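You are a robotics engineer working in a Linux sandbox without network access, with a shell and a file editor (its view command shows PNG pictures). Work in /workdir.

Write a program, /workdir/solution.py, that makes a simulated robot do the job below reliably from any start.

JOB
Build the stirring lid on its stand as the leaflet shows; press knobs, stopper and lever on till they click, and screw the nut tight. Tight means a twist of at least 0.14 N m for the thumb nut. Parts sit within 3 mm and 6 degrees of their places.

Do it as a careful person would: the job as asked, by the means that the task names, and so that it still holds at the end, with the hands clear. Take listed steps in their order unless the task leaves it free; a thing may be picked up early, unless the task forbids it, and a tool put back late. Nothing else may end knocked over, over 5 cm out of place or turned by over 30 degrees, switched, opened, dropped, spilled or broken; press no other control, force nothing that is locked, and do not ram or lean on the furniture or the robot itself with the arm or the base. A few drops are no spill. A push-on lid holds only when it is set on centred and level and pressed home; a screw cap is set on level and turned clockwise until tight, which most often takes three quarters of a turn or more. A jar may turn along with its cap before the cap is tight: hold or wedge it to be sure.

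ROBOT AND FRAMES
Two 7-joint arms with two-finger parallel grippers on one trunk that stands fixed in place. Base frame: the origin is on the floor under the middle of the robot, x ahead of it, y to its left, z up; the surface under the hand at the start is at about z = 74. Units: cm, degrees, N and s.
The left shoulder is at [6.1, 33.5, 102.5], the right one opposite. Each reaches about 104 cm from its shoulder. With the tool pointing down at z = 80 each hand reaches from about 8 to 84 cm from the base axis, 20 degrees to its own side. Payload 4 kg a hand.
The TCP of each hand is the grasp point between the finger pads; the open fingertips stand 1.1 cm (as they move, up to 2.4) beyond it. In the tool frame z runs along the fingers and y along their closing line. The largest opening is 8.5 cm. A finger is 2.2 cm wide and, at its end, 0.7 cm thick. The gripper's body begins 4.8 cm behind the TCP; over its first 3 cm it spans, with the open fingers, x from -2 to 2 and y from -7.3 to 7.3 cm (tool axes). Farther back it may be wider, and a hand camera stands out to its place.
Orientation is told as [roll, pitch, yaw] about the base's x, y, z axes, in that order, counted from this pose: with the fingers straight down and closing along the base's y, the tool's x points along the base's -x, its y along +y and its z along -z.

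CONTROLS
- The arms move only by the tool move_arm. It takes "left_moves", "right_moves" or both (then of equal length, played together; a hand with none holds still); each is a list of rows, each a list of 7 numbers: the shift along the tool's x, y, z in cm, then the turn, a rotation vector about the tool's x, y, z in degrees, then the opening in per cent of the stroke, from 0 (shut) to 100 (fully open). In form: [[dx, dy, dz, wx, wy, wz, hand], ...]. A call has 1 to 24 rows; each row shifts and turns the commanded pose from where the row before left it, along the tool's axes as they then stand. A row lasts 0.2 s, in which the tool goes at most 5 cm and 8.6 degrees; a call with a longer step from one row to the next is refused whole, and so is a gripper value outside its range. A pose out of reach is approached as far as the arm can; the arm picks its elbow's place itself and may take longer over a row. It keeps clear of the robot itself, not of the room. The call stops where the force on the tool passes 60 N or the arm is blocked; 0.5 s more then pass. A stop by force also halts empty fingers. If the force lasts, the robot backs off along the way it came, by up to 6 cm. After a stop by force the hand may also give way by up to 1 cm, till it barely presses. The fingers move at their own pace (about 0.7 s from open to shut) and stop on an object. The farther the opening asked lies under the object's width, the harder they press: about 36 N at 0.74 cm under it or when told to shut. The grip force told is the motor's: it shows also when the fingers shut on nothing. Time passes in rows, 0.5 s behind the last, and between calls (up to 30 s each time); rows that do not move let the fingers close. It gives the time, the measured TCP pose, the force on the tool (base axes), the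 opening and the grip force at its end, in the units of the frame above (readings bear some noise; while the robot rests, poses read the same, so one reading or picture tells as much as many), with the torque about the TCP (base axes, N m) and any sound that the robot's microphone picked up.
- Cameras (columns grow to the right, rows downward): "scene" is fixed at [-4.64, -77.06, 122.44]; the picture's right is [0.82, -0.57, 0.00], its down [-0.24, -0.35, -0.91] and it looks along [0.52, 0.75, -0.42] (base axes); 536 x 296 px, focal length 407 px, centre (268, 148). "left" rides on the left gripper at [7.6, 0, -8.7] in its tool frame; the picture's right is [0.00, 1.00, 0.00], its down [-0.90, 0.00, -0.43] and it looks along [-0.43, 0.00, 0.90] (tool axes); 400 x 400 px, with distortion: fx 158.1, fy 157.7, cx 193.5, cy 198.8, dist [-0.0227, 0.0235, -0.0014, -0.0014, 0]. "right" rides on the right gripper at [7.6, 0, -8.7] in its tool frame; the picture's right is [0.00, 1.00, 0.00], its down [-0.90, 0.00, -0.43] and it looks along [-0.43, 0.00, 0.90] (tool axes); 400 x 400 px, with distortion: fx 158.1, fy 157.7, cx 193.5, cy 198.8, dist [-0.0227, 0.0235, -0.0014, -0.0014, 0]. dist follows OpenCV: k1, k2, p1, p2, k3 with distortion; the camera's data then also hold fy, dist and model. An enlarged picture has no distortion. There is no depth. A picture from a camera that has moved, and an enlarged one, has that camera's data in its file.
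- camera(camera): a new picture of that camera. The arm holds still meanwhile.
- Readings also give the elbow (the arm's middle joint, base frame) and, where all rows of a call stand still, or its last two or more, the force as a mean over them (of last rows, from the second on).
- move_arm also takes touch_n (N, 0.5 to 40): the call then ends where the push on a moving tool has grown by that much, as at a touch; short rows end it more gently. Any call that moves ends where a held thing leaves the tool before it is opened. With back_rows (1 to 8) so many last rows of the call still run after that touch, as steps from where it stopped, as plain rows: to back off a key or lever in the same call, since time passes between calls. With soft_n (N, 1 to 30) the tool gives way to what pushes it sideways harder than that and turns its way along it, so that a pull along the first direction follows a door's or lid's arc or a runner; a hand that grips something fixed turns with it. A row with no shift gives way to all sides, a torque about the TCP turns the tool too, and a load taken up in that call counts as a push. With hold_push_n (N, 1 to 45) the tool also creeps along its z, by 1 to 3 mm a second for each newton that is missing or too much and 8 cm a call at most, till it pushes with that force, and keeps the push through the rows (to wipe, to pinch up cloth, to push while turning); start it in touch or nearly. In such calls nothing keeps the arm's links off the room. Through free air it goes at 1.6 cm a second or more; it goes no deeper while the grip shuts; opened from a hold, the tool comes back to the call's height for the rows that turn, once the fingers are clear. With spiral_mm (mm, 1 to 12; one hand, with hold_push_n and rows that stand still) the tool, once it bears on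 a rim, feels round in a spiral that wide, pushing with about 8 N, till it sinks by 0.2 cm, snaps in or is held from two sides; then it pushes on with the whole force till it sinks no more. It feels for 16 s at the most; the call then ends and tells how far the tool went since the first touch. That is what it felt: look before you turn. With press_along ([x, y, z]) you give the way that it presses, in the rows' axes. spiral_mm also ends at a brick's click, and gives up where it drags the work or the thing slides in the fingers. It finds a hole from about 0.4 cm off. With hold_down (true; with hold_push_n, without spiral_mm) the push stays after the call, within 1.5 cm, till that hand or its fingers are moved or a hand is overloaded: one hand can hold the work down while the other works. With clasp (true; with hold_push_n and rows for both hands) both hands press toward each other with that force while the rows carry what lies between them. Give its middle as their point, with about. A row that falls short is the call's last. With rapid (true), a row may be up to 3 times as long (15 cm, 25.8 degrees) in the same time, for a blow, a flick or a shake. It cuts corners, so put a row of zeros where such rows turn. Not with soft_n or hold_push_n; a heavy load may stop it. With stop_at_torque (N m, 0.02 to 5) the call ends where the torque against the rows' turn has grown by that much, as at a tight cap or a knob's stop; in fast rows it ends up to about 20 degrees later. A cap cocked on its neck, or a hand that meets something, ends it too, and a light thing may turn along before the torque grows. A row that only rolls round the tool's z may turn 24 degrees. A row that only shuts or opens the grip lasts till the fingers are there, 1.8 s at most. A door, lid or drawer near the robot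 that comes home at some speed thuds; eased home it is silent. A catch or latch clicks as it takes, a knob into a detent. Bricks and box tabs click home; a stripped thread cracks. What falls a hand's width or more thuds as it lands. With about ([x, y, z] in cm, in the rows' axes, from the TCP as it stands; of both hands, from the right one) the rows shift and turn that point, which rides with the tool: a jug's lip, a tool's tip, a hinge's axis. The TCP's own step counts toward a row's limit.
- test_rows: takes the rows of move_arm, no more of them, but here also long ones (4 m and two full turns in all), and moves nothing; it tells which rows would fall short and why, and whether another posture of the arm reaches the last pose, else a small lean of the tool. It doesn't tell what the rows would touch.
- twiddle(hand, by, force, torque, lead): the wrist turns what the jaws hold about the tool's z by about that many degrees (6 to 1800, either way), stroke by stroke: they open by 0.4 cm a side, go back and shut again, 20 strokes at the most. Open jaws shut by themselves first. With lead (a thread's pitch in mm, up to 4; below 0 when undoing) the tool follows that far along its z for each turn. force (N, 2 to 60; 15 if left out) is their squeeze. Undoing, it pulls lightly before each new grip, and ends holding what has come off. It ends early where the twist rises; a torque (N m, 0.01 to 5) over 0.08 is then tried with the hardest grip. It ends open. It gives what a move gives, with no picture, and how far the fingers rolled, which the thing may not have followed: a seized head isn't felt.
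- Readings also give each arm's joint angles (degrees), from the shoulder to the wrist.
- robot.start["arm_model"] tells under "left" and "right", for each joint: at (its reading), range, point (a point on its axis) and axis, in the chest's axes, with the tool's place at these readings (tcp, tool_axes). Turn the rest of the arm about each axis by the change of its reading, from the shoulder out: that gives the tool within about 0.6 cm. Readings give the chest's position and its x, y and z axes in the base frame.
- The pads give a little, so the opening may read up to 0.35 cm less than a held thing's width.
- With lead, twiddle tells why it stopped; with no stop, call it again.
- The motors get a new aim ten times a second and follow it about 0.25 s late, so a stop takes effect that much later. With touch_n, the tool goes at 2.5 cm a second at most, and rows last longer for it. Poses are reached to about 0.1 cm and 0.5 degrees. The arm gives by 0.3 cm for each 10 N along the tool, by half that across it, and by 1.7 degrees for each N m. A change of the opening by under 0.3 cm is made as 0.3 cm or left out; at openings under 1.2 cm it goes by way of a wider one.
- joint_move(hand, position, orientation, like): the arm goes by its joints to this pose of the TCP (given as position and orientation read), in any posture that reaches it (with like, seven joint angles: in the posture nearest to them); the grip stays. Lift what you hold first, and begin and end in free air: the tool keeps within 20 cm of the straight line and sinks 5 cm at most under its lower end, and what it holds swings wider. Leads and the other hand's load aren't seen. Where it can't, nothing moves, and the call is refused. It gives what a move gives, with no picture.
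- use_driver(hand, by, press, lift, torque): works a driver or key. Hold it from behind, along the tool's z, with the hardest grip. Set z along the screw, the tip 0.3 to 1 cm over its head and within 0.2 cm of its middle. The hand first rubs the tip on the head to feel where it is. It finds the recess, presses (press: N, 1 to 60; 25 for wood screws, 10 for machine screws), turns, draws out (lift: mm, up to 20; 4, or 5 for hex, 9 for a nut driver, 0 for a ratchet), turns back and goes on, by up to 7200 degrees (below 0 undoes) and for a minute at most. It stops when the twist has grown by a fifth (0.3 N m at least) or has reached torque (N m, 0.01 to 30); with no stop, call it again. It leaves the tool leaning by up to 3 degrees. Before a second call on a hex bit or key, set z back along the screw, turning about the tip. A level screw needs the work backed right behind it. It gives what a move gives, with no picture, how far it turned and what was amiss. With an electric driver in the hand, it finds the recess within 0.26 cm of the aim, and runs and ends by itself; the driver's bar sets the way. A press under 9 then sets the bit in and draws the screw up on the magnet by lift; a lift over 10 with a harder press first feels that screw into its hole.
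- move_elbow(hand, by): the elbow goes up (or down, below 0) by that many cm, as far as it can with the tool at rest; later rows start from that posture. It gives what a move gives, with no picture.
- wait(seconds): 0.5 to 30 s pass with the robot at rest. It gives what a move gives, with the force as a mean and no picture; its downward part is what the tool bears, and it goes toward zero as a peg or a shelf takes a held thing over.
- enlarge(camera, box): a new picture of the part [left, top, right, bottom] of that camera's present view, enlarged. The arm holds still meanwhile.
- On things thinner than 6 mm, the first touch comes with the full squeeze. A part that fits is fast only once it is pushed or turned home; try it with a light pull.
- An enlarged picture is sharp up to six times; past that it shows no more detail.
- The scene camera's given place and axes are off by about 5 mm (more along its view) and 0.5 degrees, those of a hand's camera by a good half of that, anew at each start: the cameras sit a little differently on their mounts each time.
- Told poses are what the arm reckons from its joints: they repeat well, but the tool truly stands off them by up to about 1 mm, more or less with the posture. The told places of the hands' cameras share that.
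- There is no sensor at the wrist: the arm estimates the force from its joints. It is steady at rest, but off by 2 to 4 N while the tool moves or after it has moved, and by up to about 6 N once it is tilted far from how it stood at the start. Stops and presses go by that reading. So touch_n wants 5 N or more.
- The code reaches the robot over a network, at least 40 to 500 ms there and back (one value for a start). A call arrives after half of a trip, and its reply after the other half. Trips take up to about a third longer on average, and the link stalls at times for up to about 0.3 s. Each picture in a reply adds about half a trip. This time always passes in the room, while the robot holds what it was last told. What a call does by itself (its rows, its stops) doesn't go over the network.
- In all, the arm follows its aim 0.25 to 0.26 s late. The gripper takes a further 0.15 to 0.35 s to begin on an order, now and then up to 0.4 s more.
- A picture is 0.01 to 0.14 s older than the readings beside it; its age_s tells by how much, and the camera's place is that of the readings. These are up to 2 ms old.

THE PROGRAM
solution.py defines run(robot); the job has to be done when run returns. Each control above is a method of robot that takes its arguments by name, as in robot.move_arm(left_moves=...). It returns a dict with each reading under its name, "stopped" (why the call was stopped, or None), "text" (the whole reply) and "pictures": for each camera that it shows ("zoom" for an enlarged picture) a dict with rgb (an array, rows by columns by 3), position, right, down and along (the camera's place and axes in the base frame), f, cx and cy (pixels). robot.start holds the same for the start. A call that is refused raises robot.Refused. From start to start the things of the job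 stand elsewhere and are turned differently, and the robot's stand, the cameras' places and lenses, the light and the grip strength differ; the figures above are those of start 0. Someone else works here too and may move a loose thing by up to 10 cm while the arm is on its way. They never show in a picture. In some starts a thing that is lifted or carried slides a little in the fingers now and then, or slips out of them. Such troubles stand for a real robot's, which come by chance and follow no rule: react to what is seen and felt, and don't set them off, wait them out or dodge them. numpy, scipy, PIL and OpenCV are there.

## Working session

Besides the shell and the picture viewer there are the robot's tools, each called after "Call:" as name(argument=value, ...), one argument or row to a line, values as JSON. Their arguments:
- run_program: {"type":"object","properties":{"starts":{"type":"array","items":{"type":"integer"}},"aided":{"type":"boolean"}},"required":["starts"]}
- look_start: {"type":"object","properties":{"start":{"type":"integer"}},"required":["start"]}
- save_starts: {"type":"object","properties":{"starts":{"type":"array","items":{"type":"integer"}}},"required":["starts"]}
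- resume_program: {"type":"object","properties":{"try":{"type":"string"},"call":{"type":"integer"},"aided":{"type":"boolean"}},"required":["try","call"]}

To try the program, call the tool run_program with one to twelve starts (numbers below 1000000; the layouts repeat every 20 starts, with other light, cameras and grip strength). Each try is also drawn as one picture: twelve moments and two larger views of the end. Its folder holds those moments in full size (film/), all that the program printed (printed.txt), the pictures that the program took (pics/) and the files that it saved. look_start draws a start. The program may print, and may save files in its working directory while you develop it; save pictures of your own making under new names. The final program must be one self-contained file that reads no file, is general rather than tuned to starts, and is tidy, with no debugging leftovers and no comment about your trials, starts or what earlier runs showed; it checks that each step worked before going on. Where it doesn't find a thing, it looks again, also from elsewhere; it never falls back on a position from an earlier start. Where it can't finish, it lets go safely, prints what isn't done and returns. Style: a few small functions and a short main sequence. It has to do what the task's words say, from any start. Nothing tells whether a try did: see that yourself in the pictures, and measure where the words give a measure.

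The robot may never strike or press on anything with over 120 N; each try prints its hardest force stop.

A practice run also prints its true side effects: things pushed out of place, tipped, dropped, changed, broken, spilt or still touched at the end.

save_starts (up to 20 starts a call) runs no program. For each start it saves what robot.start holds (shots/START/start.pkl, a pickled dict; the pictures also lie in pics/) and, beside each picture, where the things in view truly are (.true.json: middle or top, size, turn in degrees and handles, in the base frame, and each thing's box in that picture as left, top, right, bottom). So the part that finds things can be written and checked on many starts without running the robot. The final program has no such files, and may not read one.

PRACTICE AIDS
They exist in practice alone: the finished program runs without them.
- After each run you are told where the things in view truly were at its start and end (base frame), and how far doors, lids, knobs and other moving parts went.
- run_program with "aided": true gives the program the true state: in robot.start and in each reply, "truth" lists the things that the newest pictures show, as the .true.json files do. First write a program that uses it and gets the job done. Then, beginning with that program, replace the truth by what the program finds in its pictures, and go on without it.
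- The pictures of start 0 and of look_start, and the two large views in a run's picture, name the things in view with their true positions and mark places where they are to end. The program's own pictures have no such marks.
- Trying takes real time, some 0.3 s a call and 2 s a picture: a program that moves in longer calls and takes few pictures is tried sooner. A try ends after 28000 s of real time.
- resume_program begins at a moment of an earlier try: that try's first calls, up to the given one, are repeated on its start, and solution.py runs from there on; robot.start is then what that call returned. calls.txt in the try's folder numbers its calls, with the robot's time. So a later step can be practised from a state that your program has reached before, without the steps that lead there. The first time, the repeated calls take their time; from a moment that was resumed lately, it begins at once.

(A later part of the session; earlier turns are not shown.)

```bash
cd /workdir; ls; wc -l src/*.py; cat dev_run.py; cat cfg.py
```

```text
__pycache__
bak
boards.pkl
cal.py
cfg.py
collect.py
collect2.py
dev.py
dev_run.py
ed.py
ev.py
lib0.py
lidm.py
meas.py
mkpanos.py
mounts.pkl
pan
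pano.py
pics
pics.py
runs
shots
show.py
solution.py
src
start0
stitch.py
t1.py
t2.py
t3.py
t4.py
t5.py
t6.py
t7.py
t8.py
truths.py
v
   95 src/a_geom.py
  124 src/b_shape.py
  214 src/c_view.py
  173 src/d_arm.py
  188 src/e_parts.py
   80 src/f_find.py
  139 src/g_move.py
  210 src/h_survey.py
  126 src/i_plan.py
  225 src/j_work.py
 1574 total
"""dev harness: traces, state snapshots; config in cfg.py (RESUME=(run, seat index), UNTIL)"""
import dev,numpy as np,os,pickle,time,functools,traceback,cfg
C=dev.load();np.set_printoptions(precision=2,suppress=True,linewidth=200)
K=dev.kinds(C);SH={id(k.shape):n for n,k in K.items()};TN={getattr(C,v).name:k for k,v in dev.NAMES.items()}
def ps(T,shape=None):
    m=T[:3,3] if shape is None else C.apply(T,shape.middle)
    return '%s t%.1f y%.1f'%(m,C.angle(T[:3,2],C.Z),C.heading(T[:3,0]))
def desc(p):
    if not p: return None
    a,b=p.start.part@p.grasp,p.end.part@p.grasp
    return '%s %.1f w%.1f pick(%.1f tilt %.0f yaw %.0f o%.1f) place(%.1f tilt %.0f yaw %.0f o%.1f) end tilt %.0f'%(p.arm.side[0],p.cost,p.width,p.start.cost,C.angle(a[:3,2],-C.Z),C.heading(-a[:3,0]),p.start.opening,p.end.cost,C.angle(b[:3,2],-C.Z),C.heading(-b[:3,0]),p.end.opening,C.angle(p.end.part[:3,2],C.Z))
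def save(b,r,name):
    D=dict(n=r.n,table=b.table,readings={k:v for k,v in b.arms[0].readings.items() if k.startswith(('left_','right_'))},model={k:r.start[k] for k in('arm_model','chest position')},
      arms=[{k:v for k,v in vars(a).items() if k in('opening','mount','skew','balance','shunned')} for a in b.arms],things=[(t.kind.name,{k:v for k,v in vars(t).items() if k not in('kind','shape')}) for t in b.things])
    pickle.dump(D,open(f'state_{name}.pkl','wb'));print('STATE',name,'call',r.n,'cpu %.0f'%time.process_time(),file=r.log,flush=True)
def restore(r,path):
    D=pickle.load(open(path,'rb'));r.start={**r.start,**D['readings'],**D['model']};r.last.update(r.start);b=C.Bench(r);r.n=D['n'];b.table=D['table'];b.unseen=0.
    for a,d in zip(b.arms,D['arms']): vars(a).update(d)
    for n,d in D['things']: t=C.Thing(K[n]);vars(t).update(d);b.things.append(t)
    return b
def trace(r):
    stack=[]
    def true(name,m):
        T=[t for t in r.last.get('truth') or [] if t['name']==TN.get(name)]
        if not T: return ''
        t=min(T,key=lambda t:np.linalg.norm(t['centre']-m));return 'ERR %s true t%d y%d'%(m-t['centre'],t['tilt'],t['yaw'])
    def wrap(name,show=None):
        f=getattr(C,name,None)
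        if f is None: return
        def g(*a,**k):
            stack.append(name);old=r.tag
            if not show: r.tag=name
            try: out=f(*a,**k)
            except C.Trouble as e:
                if not getattr(e,'told',0): print('   TROUBLE',name,e,file=r.log,flush=True);e.told=1
                raise
            finally: stack.pop();r.tag=old
            if show:
                s=show(out,*a,**k)
                if s is not None: print('  ',name,s,file=r.log,flush=True)
            return out
        setattr(C,name,g)
    def sfit(out,shape,pose,views,*a,**k):
        if {'recognise','find_fixture','find_leaflet','take_stock'}&set(stack): return None
        n=SH.get(id(shape),'?');m=C.apply(out[0],shape.middle)
        return '%s %.2f %s moved %s %s'%(n,out[1],ps(out[0],shape),m-C.apply(pose,shape.middle),true(n,m))
    wrap('fit',sfit)
    wrap('recognise',lambda out,kind,*a,**k:None if out[1]<.25 and 'survey' in stack else '%s %.2f %s %s'%(kind.name,out[1],ps(out[0],kind.shape),true(kind.name,C.apply(out[0],kind.shape.middle))))
    wrap('plan_move',lambda out,*a,**k:desc(out));wrap('lower',lambda out,*a,**k:'%.2f'%out);wrap('hole_shows',lambda out,*a,**k:'%.2f'%out)
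    for n in cfg.TAGS: wrap(n)
def run(robot):
    r=dev.Tap(robot);trace(r)
    try:
        if cfg.RESUME: b=restore(r,'/workdir/runs/%s/state_%d.pkl'%cfg.RESUME);first=cfg.RESUME[1]
        else: b=C.Bench(r);C.survey(b);first=0
        if getattr(cfg,'EXP',None): return cfg.EXP(C,b,r)
        for i in range(first,cfg.UNTIL):
            save(b,r,i);print('=====',i,C.SEATS[i].kind.name,file=r.log)
            C.install(b,C.SEATS[i])
        save(b,r,cfg.UNTIL)
    except C.Trouble as e: print('trouble',e)
    except Exception: print(traceback.format_exc()[-600:])
    finally: r.save();print('cpu %.0f'%time.process_time(),file=r.log)
RESUME=None
UNTIL=16
TAGS='survey find_fixture find_leaflet take_stock search examine close_on take check_hold let_go set_down insert sight_base travel glance put_away straighten'.split()
```

```bash
cd /workdir; cat src/a_geom.py src/b_shape.py src/c_view.py src/d_arm.py
```

```text
"""Builds the stirring lid on its stand, step by step as the leaflet shows.

Every part is found in the hand cameras by matching its shape, is stood upright where need be, is
measured again in the fingers, is set in its place by feel, and is looked at once more when let go.
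Lengths are in cm, angles in degrees, and poses are 4 x 4 matrices in the base frame.
"""
import collections
import functools
import itertools

import cv2
import numpy as np
from scipy.spatial import ConvexHull
from scipy.spatial.transform import Rotation

X, Y, Z = np.eye(3)
IDENTITY = np.eye(4)


class Trouble(Exception):
    """A step did not work as it should."""


# ------------------------------------------------------------------------------------------ poses

def shift(x=0.0, y=0.0, z=0.0):
    return placed(IDENTITY, (x, y, z))


def turn(axis, degrees=1.0):
    pose = IDENTITY.copy()
    pose[:3, :3] = cv2.Rodrigues(np.radians(degrees) * np.asarray(axis, float))[0]
    return pose


def frame(x, y, z, origin):
    pose = np.eye(4)
    pose[:3] = np.column_stack([x, y, z, origin])
    return pose


def inverse(pose):
    back = pose.T.copy()
    back[:3, 3], back[3, :3] = -pose[:3, 3] @ pose[:3, :3], 0
    return back


def apply(pose, points):
    return np.asarray(points, float) @ pose[:3, :3].T + pose[:3, 3]


def placed(pose, origin):
    """The same orientation at another place."""
    pose = pose.copy()
    pose[:3, 3] = origin
    return pose


def unit(vector):
    return vector / np.maximum(np.linalg.norm(vector, axis=-1, keepdims=True), 1e-12)


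def angle(a, b):
    return np.degrees(np.arccos(np.clip(unit(a) @ unit(b), -1, 1)))


def swing(a, b):
    """The least turn that takes direction a to direction b."""
    axis = np.cross(a, b)
    if np.linalg.norm(axis) < 1e-9:
        axis = np.cross(a, [0.3, 0.5, 0.8])
    return turn(unit(axis), angle(a, b))


def difference(a, b):
    """Shift and rotation vector from pose a to pose b, in the axes of a."""
    step = inverse(a) @ b
    return np.r_[step[:3, 3], Rotation.from_matrix(step[:3, :3]).as_rotvec(degrees=True)]


def stepped(pose, step):
    return pose @ placed(turn(step[3:]), step[:3])


def distance(a, b):
    return np.linalg.norm(a[:3, 3] - b[:3, 3])


def heading(vector):
    return np.degrees(np.arctan2(vector[1], vector[0]))


def wrapped(degrees, period=360.0):
    return (degrees + period / 2) % period - period / 2


# ----------------------------------------------------------------------------------------- shapes

class Piece:
    """A convex solid of one colour, lofted through counter-clockwise rings from the bottom up."""

    def __init__(self, colour, rings):
        self.colour, self.rings = colour, np.asarray(rings, float)
        self.corners = self.rings.reshape(-1, 3)
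        around = np.roll(self.rings, -1, axis=1) - self.rings
        sides = unit(np.cross(around[:-1] + around[1:], np.diff(self.rings, axis=0)))
        cap = np.broadcast_to(unit(np.cross(around[0, 0], around[0, 1])), sides[:1].shape)
        faces = np.concatenate([-cap, sides, cap])
        normals = np.vstack([-cap[0, :1], sides.reshape(-1, 3), cap[0, :1]])
        anchors = np.vstack([self.rings[0, :1], self.rings[:-1].reshape(-1, 3), self.rings[-1, :1]])
        self.planes = np.column_stack([normals, (normals * anchors).sum(axis=1)])
        level = np.concatenate([self.rings, around, faces[:-1], faces[1:]], axis=2)
        rising = np.concatenate([self.rings[:-1], np.diff(self.rings, axis=0), np.roll(sides, 1, axis=1), sides], axis=2)
        self.edges = np.concatenate([level, rising]).reshape(-1, 4, 3)

    def holds(self, points, margin=0.0):
        return (points @ self.planes[:, :3].T < self.planes[:, 3] + margin).all(axis=-1)

    def moved(self, pose):
        return Piece(self.colour, apply(pose, self.rings))


def lathe(colour, *profile, at=(0, 0), sides=32):
    """A solid of revolution through (radius, height) pairs."""
    around = np.linspace(0, 2 * np.pi, sides, endpoint=False)
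    return Piece(colour, [np.column_stack([at[0] + radius * np.cos(around), at[1] + radius * np.sin(around),
                                           np.full(sides, height)]) for radius, height in profile])


def rod(colour, radius, bottom, top, at=(0, 0), sides=32):
    return lathe(colour, (radius, bottom), (radius, top), at=at, sides=sides)


def prism(colour, outline, bottom, top):
    return Piece(colour, [[(*corner, height) for corner in outline] for height in (bottom, top)])


def block(colour, xs, ys, zs, bevel=0.0):
    (left, right), (near, far), (bottom, top) = sorted(xs), sorted(ys), zs
    levels = [(bevel, bottom), (0, bottom + bevel), (0, top - bevel), (bevel, top)] if bevel else [(0, bottom), (0, top)]
    return Piece(colour, [[(left + cut, near + cut, z), (right - cut, near + cut, z),
                           (right - cut, far - cut, z), (left + cut, far - cut, z)] for cut, z in levels])


def beam(colour, start, end, width, bottom, top):
    start, end = np.array(start, float), np.array(end, float)
    across = unit(end - start)[::-1] * [-1, 1] * width / 2
    return prism(colour, [start - across, end - across, end + across, start + across], bottom, top)


def hoop(colour, inner, outer, bottom, top, sides=24):
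    rays = [np.array([np.cos(a), np.sin(a)]) for a in np.linspace(0, 2 * np.pi, sides + 1)]
    return [prism(colour, [inner * a, outer * a, outer * b, inner * b], bottom, top) for a, b in zip(rays, rays[1:])]


class Shape:
    """A rigid thing made of convex pieces, with points spread along the edges of the coloured ones."""

    def __init__(self, pieces, spacing=0.15, creases=True, sheen=0.0):
        self.pieces, self.creases, self.sheen = pieces, creases, sheen
        self.corners = np.vstack([piece.corners for piece in pieces])
        self.middle = (self.corners.min(axis=0) + self.corners.max(axis=0)) / 2
        self.radius = np.linalg.norm(self.corners - self.middle, axis=1).max()
        self.planes = np.vstack([piece.planes for piece in pieces])
        self.first_plane = np.cumsum([0] + [len(piece.planes) for piece in pieces[:-1]])
        self.first_corner = np.cumsum([0] + [len(piece.corners) for piece in pieces[:-1]])
        self.colours = np.array([piece.colour for piece in pieces])
        edges = np.vstack([piece.edges for piece in pieces])
        owners = np.repeat(self.colours, [len(piece.edges) for piece in pieces])
        counts = np.maximum(np.round(np.linalg.norm(edges[:, 1], axis=1) / spacing), 1).astype(int) * (owners != "")
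        along = np.concatenate([(np.arange(count) + 0.5) / max(count, 1) for count in counts])
        edges = np.repeat(edges, counts, axis=0)
        self.points = edges[:, 0] + along[:, None] * edges[:, 1]
        self.tangents, self.faces = unit(edges[:, 1]), edges[:, 2:]
        self.sharp = (self.faces[:, 0] * self.faces[:, 1]).sum(axis=1) < 0.6
        self.point_colours = np.repeat(owners, counts)

    def entries(self, eye, points):
        """How far toward each point a ray from the eye enters each piece (1 is at the point)."""
        rate = (points - eye) @ self.planes[:, :3].T
        with np.errstate(divide="ignore", invalid="ignore"):
            cross = (self.planes[:, 3] - self.planes[:, :3] @ eye) / rate
        enter = np.maximum.reduceat(np.where(rate < 0, cross, 0), self.first_plane, axis=1)
        leave = np.minimum.reduceat(np.where(rate >= 0, cross, np.inf), self.first_plane, axis=1)
        return np.where(leave > enter, enter, np.inf)

    def outline(self, eye):
        """The edge points seen from the eye, the way out across each, and whether it bounds or creases a colour."""
        sight = unit(self.points - eye)
        facing = -(self.faces * sight[:, None]).sum(axis=2)
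        shown = facing > self.sheen * self.sharp[:, None]
        index = np.flatnonzero((shown[:, 0] != shown[:, 1]) | (shown[:, 0] & self.sharp & (facing.min(axis=1) > 0.1)))
        facing, shown, faces = facing[index], shown[index], self.faces[index]
        folded = facing.min(axis=1) > 0
        outward = unit(np.cross(sight[index], self.tangents[index]))
        outward *= np.where((outward * faces[np.arange(len(index)), facing.argmin(axis=1)]).sum(axis=1) < 0, -1, 1)[:, None]
        entries = self.entries(eye, self.points[index] + 0.04 * np.where(folded[:, None], faces.sum(axis=1), outward))
        gap = (entries.min(axis=1) - 1) * np.linalg.norm(self.points[index] - eye, axis=1)
        on_itself = np.isfinite(gap) & ~folded & (self.colours[entries.argmin(axis=1)] == self.point_colours[index])
        bounds, creases = ~shown.all(axis=1) & ~on_itself, (folded | on_itself) & self.creases
        clear = (gap > 0.25 * ~folded) & (bounds | creases)
        return index[clear], outward[clear], bounds[clear], creases[clear]


def fingertip(width):
    """How far the fingertips stand beyond the TCP at an opening."""
    return np.sqrt(5.715 ** 2 - (width / 2 - 0.55) ** 2) - 3.266


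@functools.cache
def fingers(width):
    """The fingers in the tool frame: two pads with rounded ends, each with a wider part behind it."""
    arc = np.radians(np.arange(0, 91, 18))
    corner = np.column_stack([0.6 + 0.5 * np.cos(arc), 0.5 * np.sin(arc) - 0.5])
    pad = prism("dark", [(1.1, -3.75), *corner, *corner[::-1] * [-1, 1], (-1.1, -3.75)], -0.65, 0)
    back = Piece("", [block("", (-1.1, 1.1), (-5.0, -0.9), (-1.4, 0)).rings[0],
                      block("", (-0.75, 0.75), (-5.0, -0.3), (-0.65, 0)).rings[0]])
    sides = [turn(Z, yaw) @ shift(0, width / 2, fingertip(width)) @ turn(X, 90) for yaw in (0, 180)]
    return Shape([piece.moved(side) for side in sides for piece in (pad, back)], 0.1, creases=False)

# ----------------------------------------------------------------------------------------- seeing

def ramp(value, none, full):
    return np.clip((value - none) / (full - none), 0, 1)


def tint(name, red, blue, light):
    """How much pixels look like a colour, from log(red / green), log(blue / green) and relative brightness."""
    warmth = red - blue
    if name == "blue":
        return ramp(-warmth, 0.35, 0.7)
    if name == "green":
        return ramp(-red, 0.1, 0.35) * ramp(-blue, 0.0, 0.2)
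    if name == "red":
        return ramp(red + blue, 0.15, 0.5) * ramp(red, 0.3, 0.55)
    if name == "orange":
        return ramp(warmth, 0.85, 1.2) * ramp(red, 0.25, 0.4) * ramp(-blue, 0.3, 0.55)
    if name in ("yellow", "gold coil"):
        return ramp(-blue - 1.6 * red, 0.05, 0.25) * ramp(red, -0.15, -0.05)
    if name == "wood":
        return ramp(warmth, 0.35, 0.6)
    neutral = ramp(abs(warmth), 0.3, 0.1)
    if name in ("white", "steel coil"):
        return neutral * ramp(light, -1.0, 0.1)
    if name == "slate":
        return ramp(warmth, 0.1, -0.1) * ramp(light, 0.5, 0.2)
    return ramp(warmth, 0.3, 0.05) * ramp(light, 0.1, -0.3)


class View:
    """A picture with the place of its camera."""

    def __init__(self, picture, arm):
        self.rgb = picture["rgb"]
        self.smooth = cv2.GaussianBlur(self.rgb.astype(np.float32), (0, 0), 0.8)
        self.arm, self.told_tool, self.width = arm, arm.told, arm.width
        self.told = frame(picture["right"], picture["down"], picture["along"], picture["position"])
        self.focal = picture["f"]
        self.centre = np.array([picture["cx"], picture["cy"]])
        self.tints = {}

    @property
    def camera(self):
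        return self.told @ self.arm.mount

    @property
    def tool(self):
        return self.told_tool @ self.arm.skew

    def project(self, points):
        seen = apply(inverse(self.camera), points)
        return self.centre + self.focal * seen[..., :2] / np.maximum(seen[..., 2:], 1e-3)

    def scale(self, point):
        """Pixels to a cm at a point."""
        return self.focal / max(apply(inverse(self.camera), point)[2], 1.0)

    def ray(self, pixel):
        return self.camera[:3, :3] @ unit(np.r_[pixel - self.centre, self.focal])

    def shows(self, points, blockers=(), through_fingers=False):
        """Which points are in the picture, hidden neither by the fingers nor by the blockers."""
        pixels = self.project(points)
        shown = ((pixels > 4) & (pixels < np.array(self.rgb.shape[1::-1]) - 5)).all(axis=-1)
        eye = self.camera[:3, 3]
        rays = unit(points - eye)
        for shape, pose in [*blockers] + [(fingers(self.width), self.tool)] * (not through_fingers):
            near = shown & (np.linalg.norm(np.cross(rays, apply(pose, shape.middle) - eye), axis=1) < shape.radius)
            if near.any():
                back = inverse(pose)
                shown[near] = shape.entries(apply(back, eye), apply(back, points[near])).min(axis=1) > 0.998
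        return shown

    def likeness(self, colour):
        if colour not in self.tints:
            self.tints = dict(list(self.tints.items())[-2:])
            red, green, blue = cv2.split(cv2.log(self.smooth * np.float32(self.arm.balance) + 6))
            light = (red + green + blue) / 3
            found = tint(colour, red - green, blue - green, light - np.median(light[::4, ::4]))
            if colour.endswith("coil"):
                size = 2 * int(self.focal / 120) + 3
                found = cv2.morphologyEx(found, cv2.MORPH_CLOSE, cv2.getStructuringElement(cv2.MORPH_ELLIPSE, (size, size)))
            self.tints[colour] = cv2.GaussianBlur(found, (0, 0), 0.8)
        return self.tints[colour]


def sample(image, pixels):
    return cv2.remap(image, pixels.astype(np.float32), None, cv2.INTER_LINEAR, borderMode=cv2.BORDER_REPLICATE)


def find_edges(shape, pose, view, reach, blockers=()):
    """Looks across the outline for the picture's edges: model points, pixels, normals and strengths."""
    eye = view.camera[:3, 3]
    index, outward, bounds, creases = shape.outline(apply(inverse(pose), eye))
    points = apply(pose, shape.points[index])
    keep = view.shows(points, blockers, shape is fingers(view.width))
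    index, outward, bounds, creases, points = (values[keep] for values in (index, outward, bounds, creases, points))
    pixels = view.project(points)
    if not len(index):
        return np.zeros((0, 3)), pixels, pixels, np.zeros(0)
    normals = unit(view.project(points + 0.01 * shape.tangents[index] @ pose[:3, :3].T) - pixels)[:, ::-1] * [1, -1]
    normals *= np.sign(((view.project(points + 0.01 * outward @ pose[:3, :3].T) - pixels) * normals).sum(axis=1))[:, None]
    reach = max(reach * view.scale(points.mean(axis=0)), 2.5)
    steps = np.arange(-int(reach) - 4, int(reach) + 5)
    across = pixels[:, None] + steps[:, None] * normals[:, None]
    like = np.zeros(across.shape[:2])
    for colour in set(shape.point_colours[index]):
        mine = shape.point_colours[index] == colour
        like[mine] = sample(view.likeness(colour), across[mine])
    beside = 1.2 * normals[:, None, ::-1] * [1, -1]
    profile = sum(sample(view.smooth, across + side * beside) for side in (-1, 0, 1)) / 3
    slope = np.linalg.norm(profile[:, 4:-2] - profile[:, 2:-4], axis=2)
    drop = np.clip(like[:, :-6] + like[:, 1:-5] - like[:, 5:-1] - like[:, 6:], 0, None) / 2
    drop = drop * bounds[:, None] + 0.45 * np.sqrt(like[:, :-6] * like[:, 6:]) * creases[:, None]
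    if shape.point_colours[index[0]].endswith("coil"):
        slope = 60 * np.clip(like[:, 2:-4] - like[:, 4:-2], 0, None)
    score = np.sqrt(slope) * drop * np.exp(-0.5 * (steps[3:-3] / reach) ** 2)
    peaks = (slope[:, 1:-1] >= slope[:, :-2]) & (slope[:, 1:-1] > slope[:, 2:])
    rows, best = np.arange(len(index)), (score[:, 1:-1] * peaks).argmax(axis=1) + 1
    before, peak, after = (slope[rows, best + side] for side in (-1, 0, 1))
    offset = steps[3:-3][best] + np.clip(0.5 * (before - after) / np.minimum(before - 2 * peak + after, -1e-6), -1, 1)
    strength = ramp(drop[rows, best], 0.05, 0.4) * ramp(peak, 2, 8) * peaks[rows, best - 1]
    return shape.points[index], pixels + offset[:, None] * normals, normals, strength


def settle(misses, weights, tolerances, step, spread):
    """Robust least squares: the step that brings the misses to nothing, held near zero within the spread."""
    for _ in range(4):
        now = misses(step)
        slopes = np.column_stack([(misses(step + 0.01 * way) - now) / 0.01 for way in np.eye(len(step))])
        trust = weights / (1 + (now / tolerances) ** 2) ** 2
        normal = slopes.T @ (trust[:, None] * slopes) + np.diag(spread ** -2.0)
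        step = step - np.linalg.solve(normal, slopes.T @ (trust * now) + step / spread ** 2)
    return step


def adjust(sightings, place, spread, reach, blockers=(), step=None):
    """Finds the step for which place(step) lays each (shape, view) on the picture's edges, and the share that agrees."""
    step = np.zeros(len(spread)) if step is None else step
    scales = [view.scale(apply(pose, shape.middle)) for (shape, view), pose in zip(sightings, place(step))]

    def misses(step):
        return np.concatenate([((view.project(apply(pose, points)) - pixels) * normals).sum(axis=1)
                               for (_, view), pose, (points, pixels, normals, _) in zip(sightings, place(step), edges)])

    for span in (reach, reach * 0.6, reach * 0.35, 0.1, 0.06):
        edges = [find_edges(shape, pose, view, span, blockers) for (shape, view), pose in zip(sightings, place(step))]
        counts = [len(edge[3]) for edge in edges]
        if sum(counts) < 8:
            return step, 0.0
        strength = np.concatenate([edge[3] for edge in edges])
        tolerances = np.maximum(0.6 * span * np.repeat(scales, counts), 1.0)
        step = settle(misses, strength * 60 / np.maximum(np.repeat(counts, counts), 40), tolerances, step, np.array(spread))
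    return step, float(np.mean(strength * (abs(misses(step)) < 1.5 * tolerances)))


FREE = (1.0, 1.0, 1.0, 15.0, 15.0, 15.0)
LEVEL = (1.0, 1.0, 1.0, 0.01, 0.01, 15.0)
SLIDING = (1.0, 1.0, 0.001, 0.01, 0.01, 15.0)


def fit(shape, pose, views, spread=FREE, axes=np.eye(4), reach=0.4, blockers=()):
    """Moves a shape, within a spread along some axes, onto the pictures; gives the pose and the share that agrees."""
    pivot = placed(axes, apply(pose, shape.middle))
    local = inverse(pivot) @ pose

    def place(step):
        """The arm's own errors let each picture stand off a little by itself."""
        pose = stepped(pivot, step[:6]) @ local
        return [shift(*view.told[:3, :2] @ own) @ pose for view, own in zip(views, step[6:].reshape(-1, 2))]

    play = [0.05 if len(views) > 1 else 0.001] * 2 * len(views)
    step, share = adjust([(shape, view) for view in views], place, [*spread, *play], reach, blockers)
    return stepped(pivot, step[:6]) @ local, share


def patch(shape, view, middle, slack):
    """The map from a picture's pixels to those of a small patch round a thing, the patch's size and its rim."""
    span = 1.3 * shape.radius + 0.4
    density = min(40 / span, 24)
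    zoom, half = density / view.scale(middle), int((span + slack) * density)
    return zoom, half - zoom * view.project(middle), 2 * half + 1, max(int(0.3 * density), 2)


def stencil(shape, pose, view, zoom, offset, size, rim):
    """Weights that add up how a colour fills a shape's silhouette, less how it fills the rim round it."""
    mask = np.zeros((size, size), np.uint8)
    corners = (16 * (zoom * view.project(apply(pose, shape.corners)) + offset)).astype(np.int32)
    for piece, pixels in zip(shape.pieces, np.split(corners, shape.first_corner[1:])):
        if piece.colour == shape.colours[0]:
            cv2.fillConvexPoly(mask, cv2.convexHull(pixels), 1, cv2.LINE_8, 4)
    band = cv2.dilate(mask, cv2.getStructuringElement(cv2.MORPH_ELLIPSE, (2 * rim + 1, 2 * rim + 1))) - mask
    return (mask / max(mask.sum(), 1) - band / max(band.sum(), 1)).astype(np.float32)


def match(shape, turns, middle, views, slack):
    """Slides a shape's silhouettes over the pictures, turn by turn; gives (score, pose) pairs, the best first."""
    frames = [patch(shape, view, middle, 0.0) for view in views]
    wide = [patch(shape, view, middle, slack) for view in views]
    likes = [cv2.warpAffine(view.likeness(shape.colours[0]), np.column_stack([zoom * np.eye(2), offset]), (size, size))
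             for view, (zoom, offset, size, _) in zip(views, wide)]
    found = []
    for pose in turns:
        pose = placed(pose, middle - pose[:3, :3] @ shape.middle)
        normal, pull, total = 0.001 * np.eye(3), 0.001 * middle, 0.0
        for view, like, small in zip(views, likes, frames):
            scores = cv2.matchTemplate(like, stencil(shape, pose, view, *small), cv2.TM_CCORR)
            _, score, _, spot = cv2.minMaxLoc(scores)
            ray = view.ray(view.project(middle) + (np.array(spot) - len(scores) // 2) / small[0])
            across = np.eye(3) - np.outer(ray, ray)
            normal, pull, total = normal + across, pull + across @ view.camera[:3, 3], total + score
        found.append((total / len(views), shift(*(np.linalg.solve(normal, pull) - middle)) @ pose))
    return sorted(found, key=lambda pair: -pair[0])

# ------------------------------------------------------------------------------------------- arms

STROKE = 8.5
DOWN = np.diag([-1.0, 1.0, -1.0, 1.0])
CAMERA = frame(Y, [-0.9026, 0, -0.4304], [-0.4304, 0, 0.9026], [7.6, 0, -8.7])


class Kinematics:
    """Postures of a seven-joint arm, from the robot's own model of it."""

    def __init__(self, model, chest, outward):
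        self.points = np.array(model["point"]) + chest
        self.axes = np.array(model["axis"])
        self.at = np.array(model["at"])
        self.range = np.array(model["range"])
        self.tool = frame(*model["tool_axes"], np.array(model["tcp"]) + chest)
        self.outward = outward
        straight = self.links(np.zeros(7))
        axes = np.array([link[:3, :3] @ axis for link, axis in zip(straight, self.axes)])
        self.signs = np.sign(np.where(np.arange(7) % 2, axes[:, 1], axes[:, 2]))
        self.straight_tool = (straight[-1] @ self.tool)[:3, :3]
        self.shoulder = np.r_[self.points[0, :2], self.points[1, 2]]
        ends = [self.shoulder, self.points[3], self.points[5], self.tool[:3, 3]]
        self.lengths = np.linalg.norm(np.diff(ends, axis=0), axis=1)

    def links(self, joints):
        moves = [shift(*point) @ turn(unit(axis), change) @ shift(*-point)
                 for point, axis, change in zip(self.points, self.axes, joints - self.at)]
        return list(itertools.accumulate(moves, np.matmul))

    def pose(self, joints):
        return self.links(joints)[-1] @ self.tool

    def follow(self, joints, tool):
        """The posture that an arm comes to when it goes from some joint angles straight to a pose."""
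        for _ in range(4):
            now = self.pose(joints)
            rates = np.column_stack([difference(now, self.pose(joints + way)) for way in np.eye(7)])
            joints = joints + np.linalg.lstsq(rates, difference(now, tool), rcond=0.01)[0]
        return joints

    def postures(self, tool):
        """The elbow-up postures that reach a pose, and how awkward each is."""
        upper, fore, hand = self.lengths
        wrist = tool[:3, 3] - hand * tool[:3, 2]
        span = np.linalg.norm(wrist - self.shoulder)
        if not (1.0 + abs(upper - fore) < span < upper + fore - 1.5 and -25 < wrist[1] * self.outward < 52):
            return np.zeros((0, 7)), np.zeros(0)
        along = unit(wrist - self.shoulder)
        side = unit(np.cross(Z, along))
        foot = (span ** 2 + upper ** 2 - fore ** 2) / (2 * span)
        swivel = np.arange(-30.0, 51.0, 5.0)
        out = (np.outer(np.cos(np.radians(swivel)), np.cross(along, side))
               + np.outer(np.sin(np.radians(swivel)), side * self.outward))
        elbow = foot * along + np.sqrt(upper ** 2 - foot ** 2) * out
        z = unit(elbow)
        y = unit(np.cross(z, span * along - elbow))
        arm = np.stack([np.cross(y, z), y, z], axis=2)
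        bend = angle(elbow[0], span * along - elbow[0])
        hand = (arm @ turn(Y, bend)[:3, :3]).transpose(0, 2, 1) @ tool[:3, :3] @ self.straight_tool.T
        joints = self.signs * np.column_stack([euler_zyz(arm), np.full(len(z), bend), euler_zyz(hand)])
        room = np.minimum(joints - self.range[:, 0], self.range[:, 1] - joints)
        room = np.column_stack([room + [0, 0, 0, 3, 0, 0, 0], abs(joints[:, 5]) - 8])
        cost = (np.clip(1 - room / 25, 0, None) ** 2).sum(axis=1) * 3 + ((swivel - 5) / 40) ** 2
        sideways = (self.shoulder + elbow)[:, 1] * self.outward
        good = (room.min(axis=1) > 7) & (sideways < 50) & (sideways > -8)
        return joints[good], cost[good]


def euler_zyz(turns):
    return np.degrees(np.column_stack([np.arctan2(turns[:, 1, 2], turns[:, 0, 2]),
                                       np.arccos(np.clip(turns[:, 2, 2], -1, 1)),
                                       np.arctan2(turns[:, 2, 1], -turns[:, 2, 0])]))


class Arm:
    """One arm with its gripper and its camera."""

    def __init__(self, robot, side, readings):
        self.robot, self.side, self.readings = robot, side, readings
        self.outward = 1 if side == "left" else -1
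        self.kinematics = Kinematics(robot.start["arm_model"][side], robot.start["chest position"], self.outward)
        self.opening = STROKE
        self.mount, self.skew, self.balance = IDENTITY, IDENTITY, np.ones(3)
        self.held, self.hold, self.gripped = None, None, 0.0
        self.shunned = []

    def reading(self, name):
        return np.array(self.readings[f"{self.side}_{name}"])

    @property
    def told(self):
        tool = np.eye(4)
        tool[:3, :3] = Rotation.from_euler("xyz", self.reading("orientation"), degrees=True).as_matrix()
        return placed(tool @ DOWN, self.reading("position"))

    @property
    def pose(self):
        return self.told @ self.skew

    @property
    def width(self):
        return float(self.reading("gripper_width"))

    def call(self, name, **arguments):
        try:
            reply = getattr(self.robot, name)(**arguments)
        except self.robot.Refused as refusal:
            raise Trouble(f"the robot refused a move: {refusal}") from None
        self.readings.update(reply)
        return reply

    def rows(self, steps, **options):
        """Plays steps of the tool; gives the last reply."""
        rows = [[*map(float, step), 100 * self.opening / STROKE] for step in steps]
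        for first in range(0, len(rows), 24):
            reply = self.call("move_arm", **{f"{self.side}_moves": rows[first:first + 24]}, **options)
            if reply["stopped"]:
                break
        return reply

    def move(self, *goals, pace=4.0, **options):
        """Goes in straight lines, at most `pace` cm a row, and comes to rest at each goal."""
        steps, now = [], self.told
        for goal in goals:
            start, whole = now, difference(now, goal @ inverse(self.skew))
            count = int(max(np.linalg.norm(whole[:3]) / pace, np.linalg.norm(whole[3:]) / 8.0)) + 1
            for done in range(1, count + 1):
                after = stepped(start, whole * done / count)
                steps.append(difference(now, after))
                now = after
            steps.append(np.zeros(6))
        return self.rows(steps, **options)

    def grip(self, opening):
        self.opening = float(np.clip(opening, 0, STROKE))
        return self.rows([np.zeros(6)])

    def posture(self, tool):
        """The best posture for a pose and its cost, or None if the pose is out of reach."""
        joints, cost = self.kinematics.postures(tool)
        if not len(joints) or any(distance(tool, pose) < 4 and abs(tool - pose)[:3, :3].max() < 0.3 for pose in self.shunned):
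            return None
        cost = cost + (((joints - self.reading("joint angles")) / 200) ** 2).sum(axis=1)
        return joints[cost.argmin()], cost.min()

    def swing_to(self, tool, joints):
        angles = Rotation.from_matrix((tool @ DOWN)[:3, :3]).as_euler("xyz", degrees=True)
        return self.call("joint_move", hand=self.side, position=tool[:3, 3].tolist(),
                         orientation=angles.tolist(), like=joints.tolist())

    def look(self, point, radius):
        """An enlarged picture of what lies within the radius of a point."""
        seen = apply(inverse(self.told @ CAMERA @ self.mount), point)
        slope = seen[:2] / seen[2]
        half = np.clip(158 * radius / seen[2] * np.sqrt(1 + slope @ slope), 33, 199)
        middle = np.clip([193.5, 198.8] + 158 * slope, half, 400 - half)
        return View(self.picture(*(middle - half), *(middle + half)), self)

    def panorama(self):
        """One sharp picture of all that lies ahead of the fingers, put together from enlarged ones."""
        whole, focal, centre = np.zeros((800, 1160, 3), np.uint8), 495.0, np.array([580.0, 600.0])
        for left, top in itertools.product((0, 128, 256), (0, 128)):
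            tile = self.picture(left, top, left + 136, top + 136)
            zoom = focal / tile["f"]
            onto = np.column_stack([zoom * np.eye(2), centre - zoom * np.array([tile["cx"], tile["cy"]])])
            cv2.warpAffine(tile["rgb"], onto, whole.shape[1::-1], whole, borderMode=cv2.BORDER_TRANSPARENT)
        return View({**tile, "rgb": whole, "f": focal, "cx": centre[0], "cy": centre[1]}, self)

    def picture(self, *box):
        return self.call("enlarge", camera=self.side, box=[int(round(edge)) for edge in box])["pictures"]["zoom"]
```

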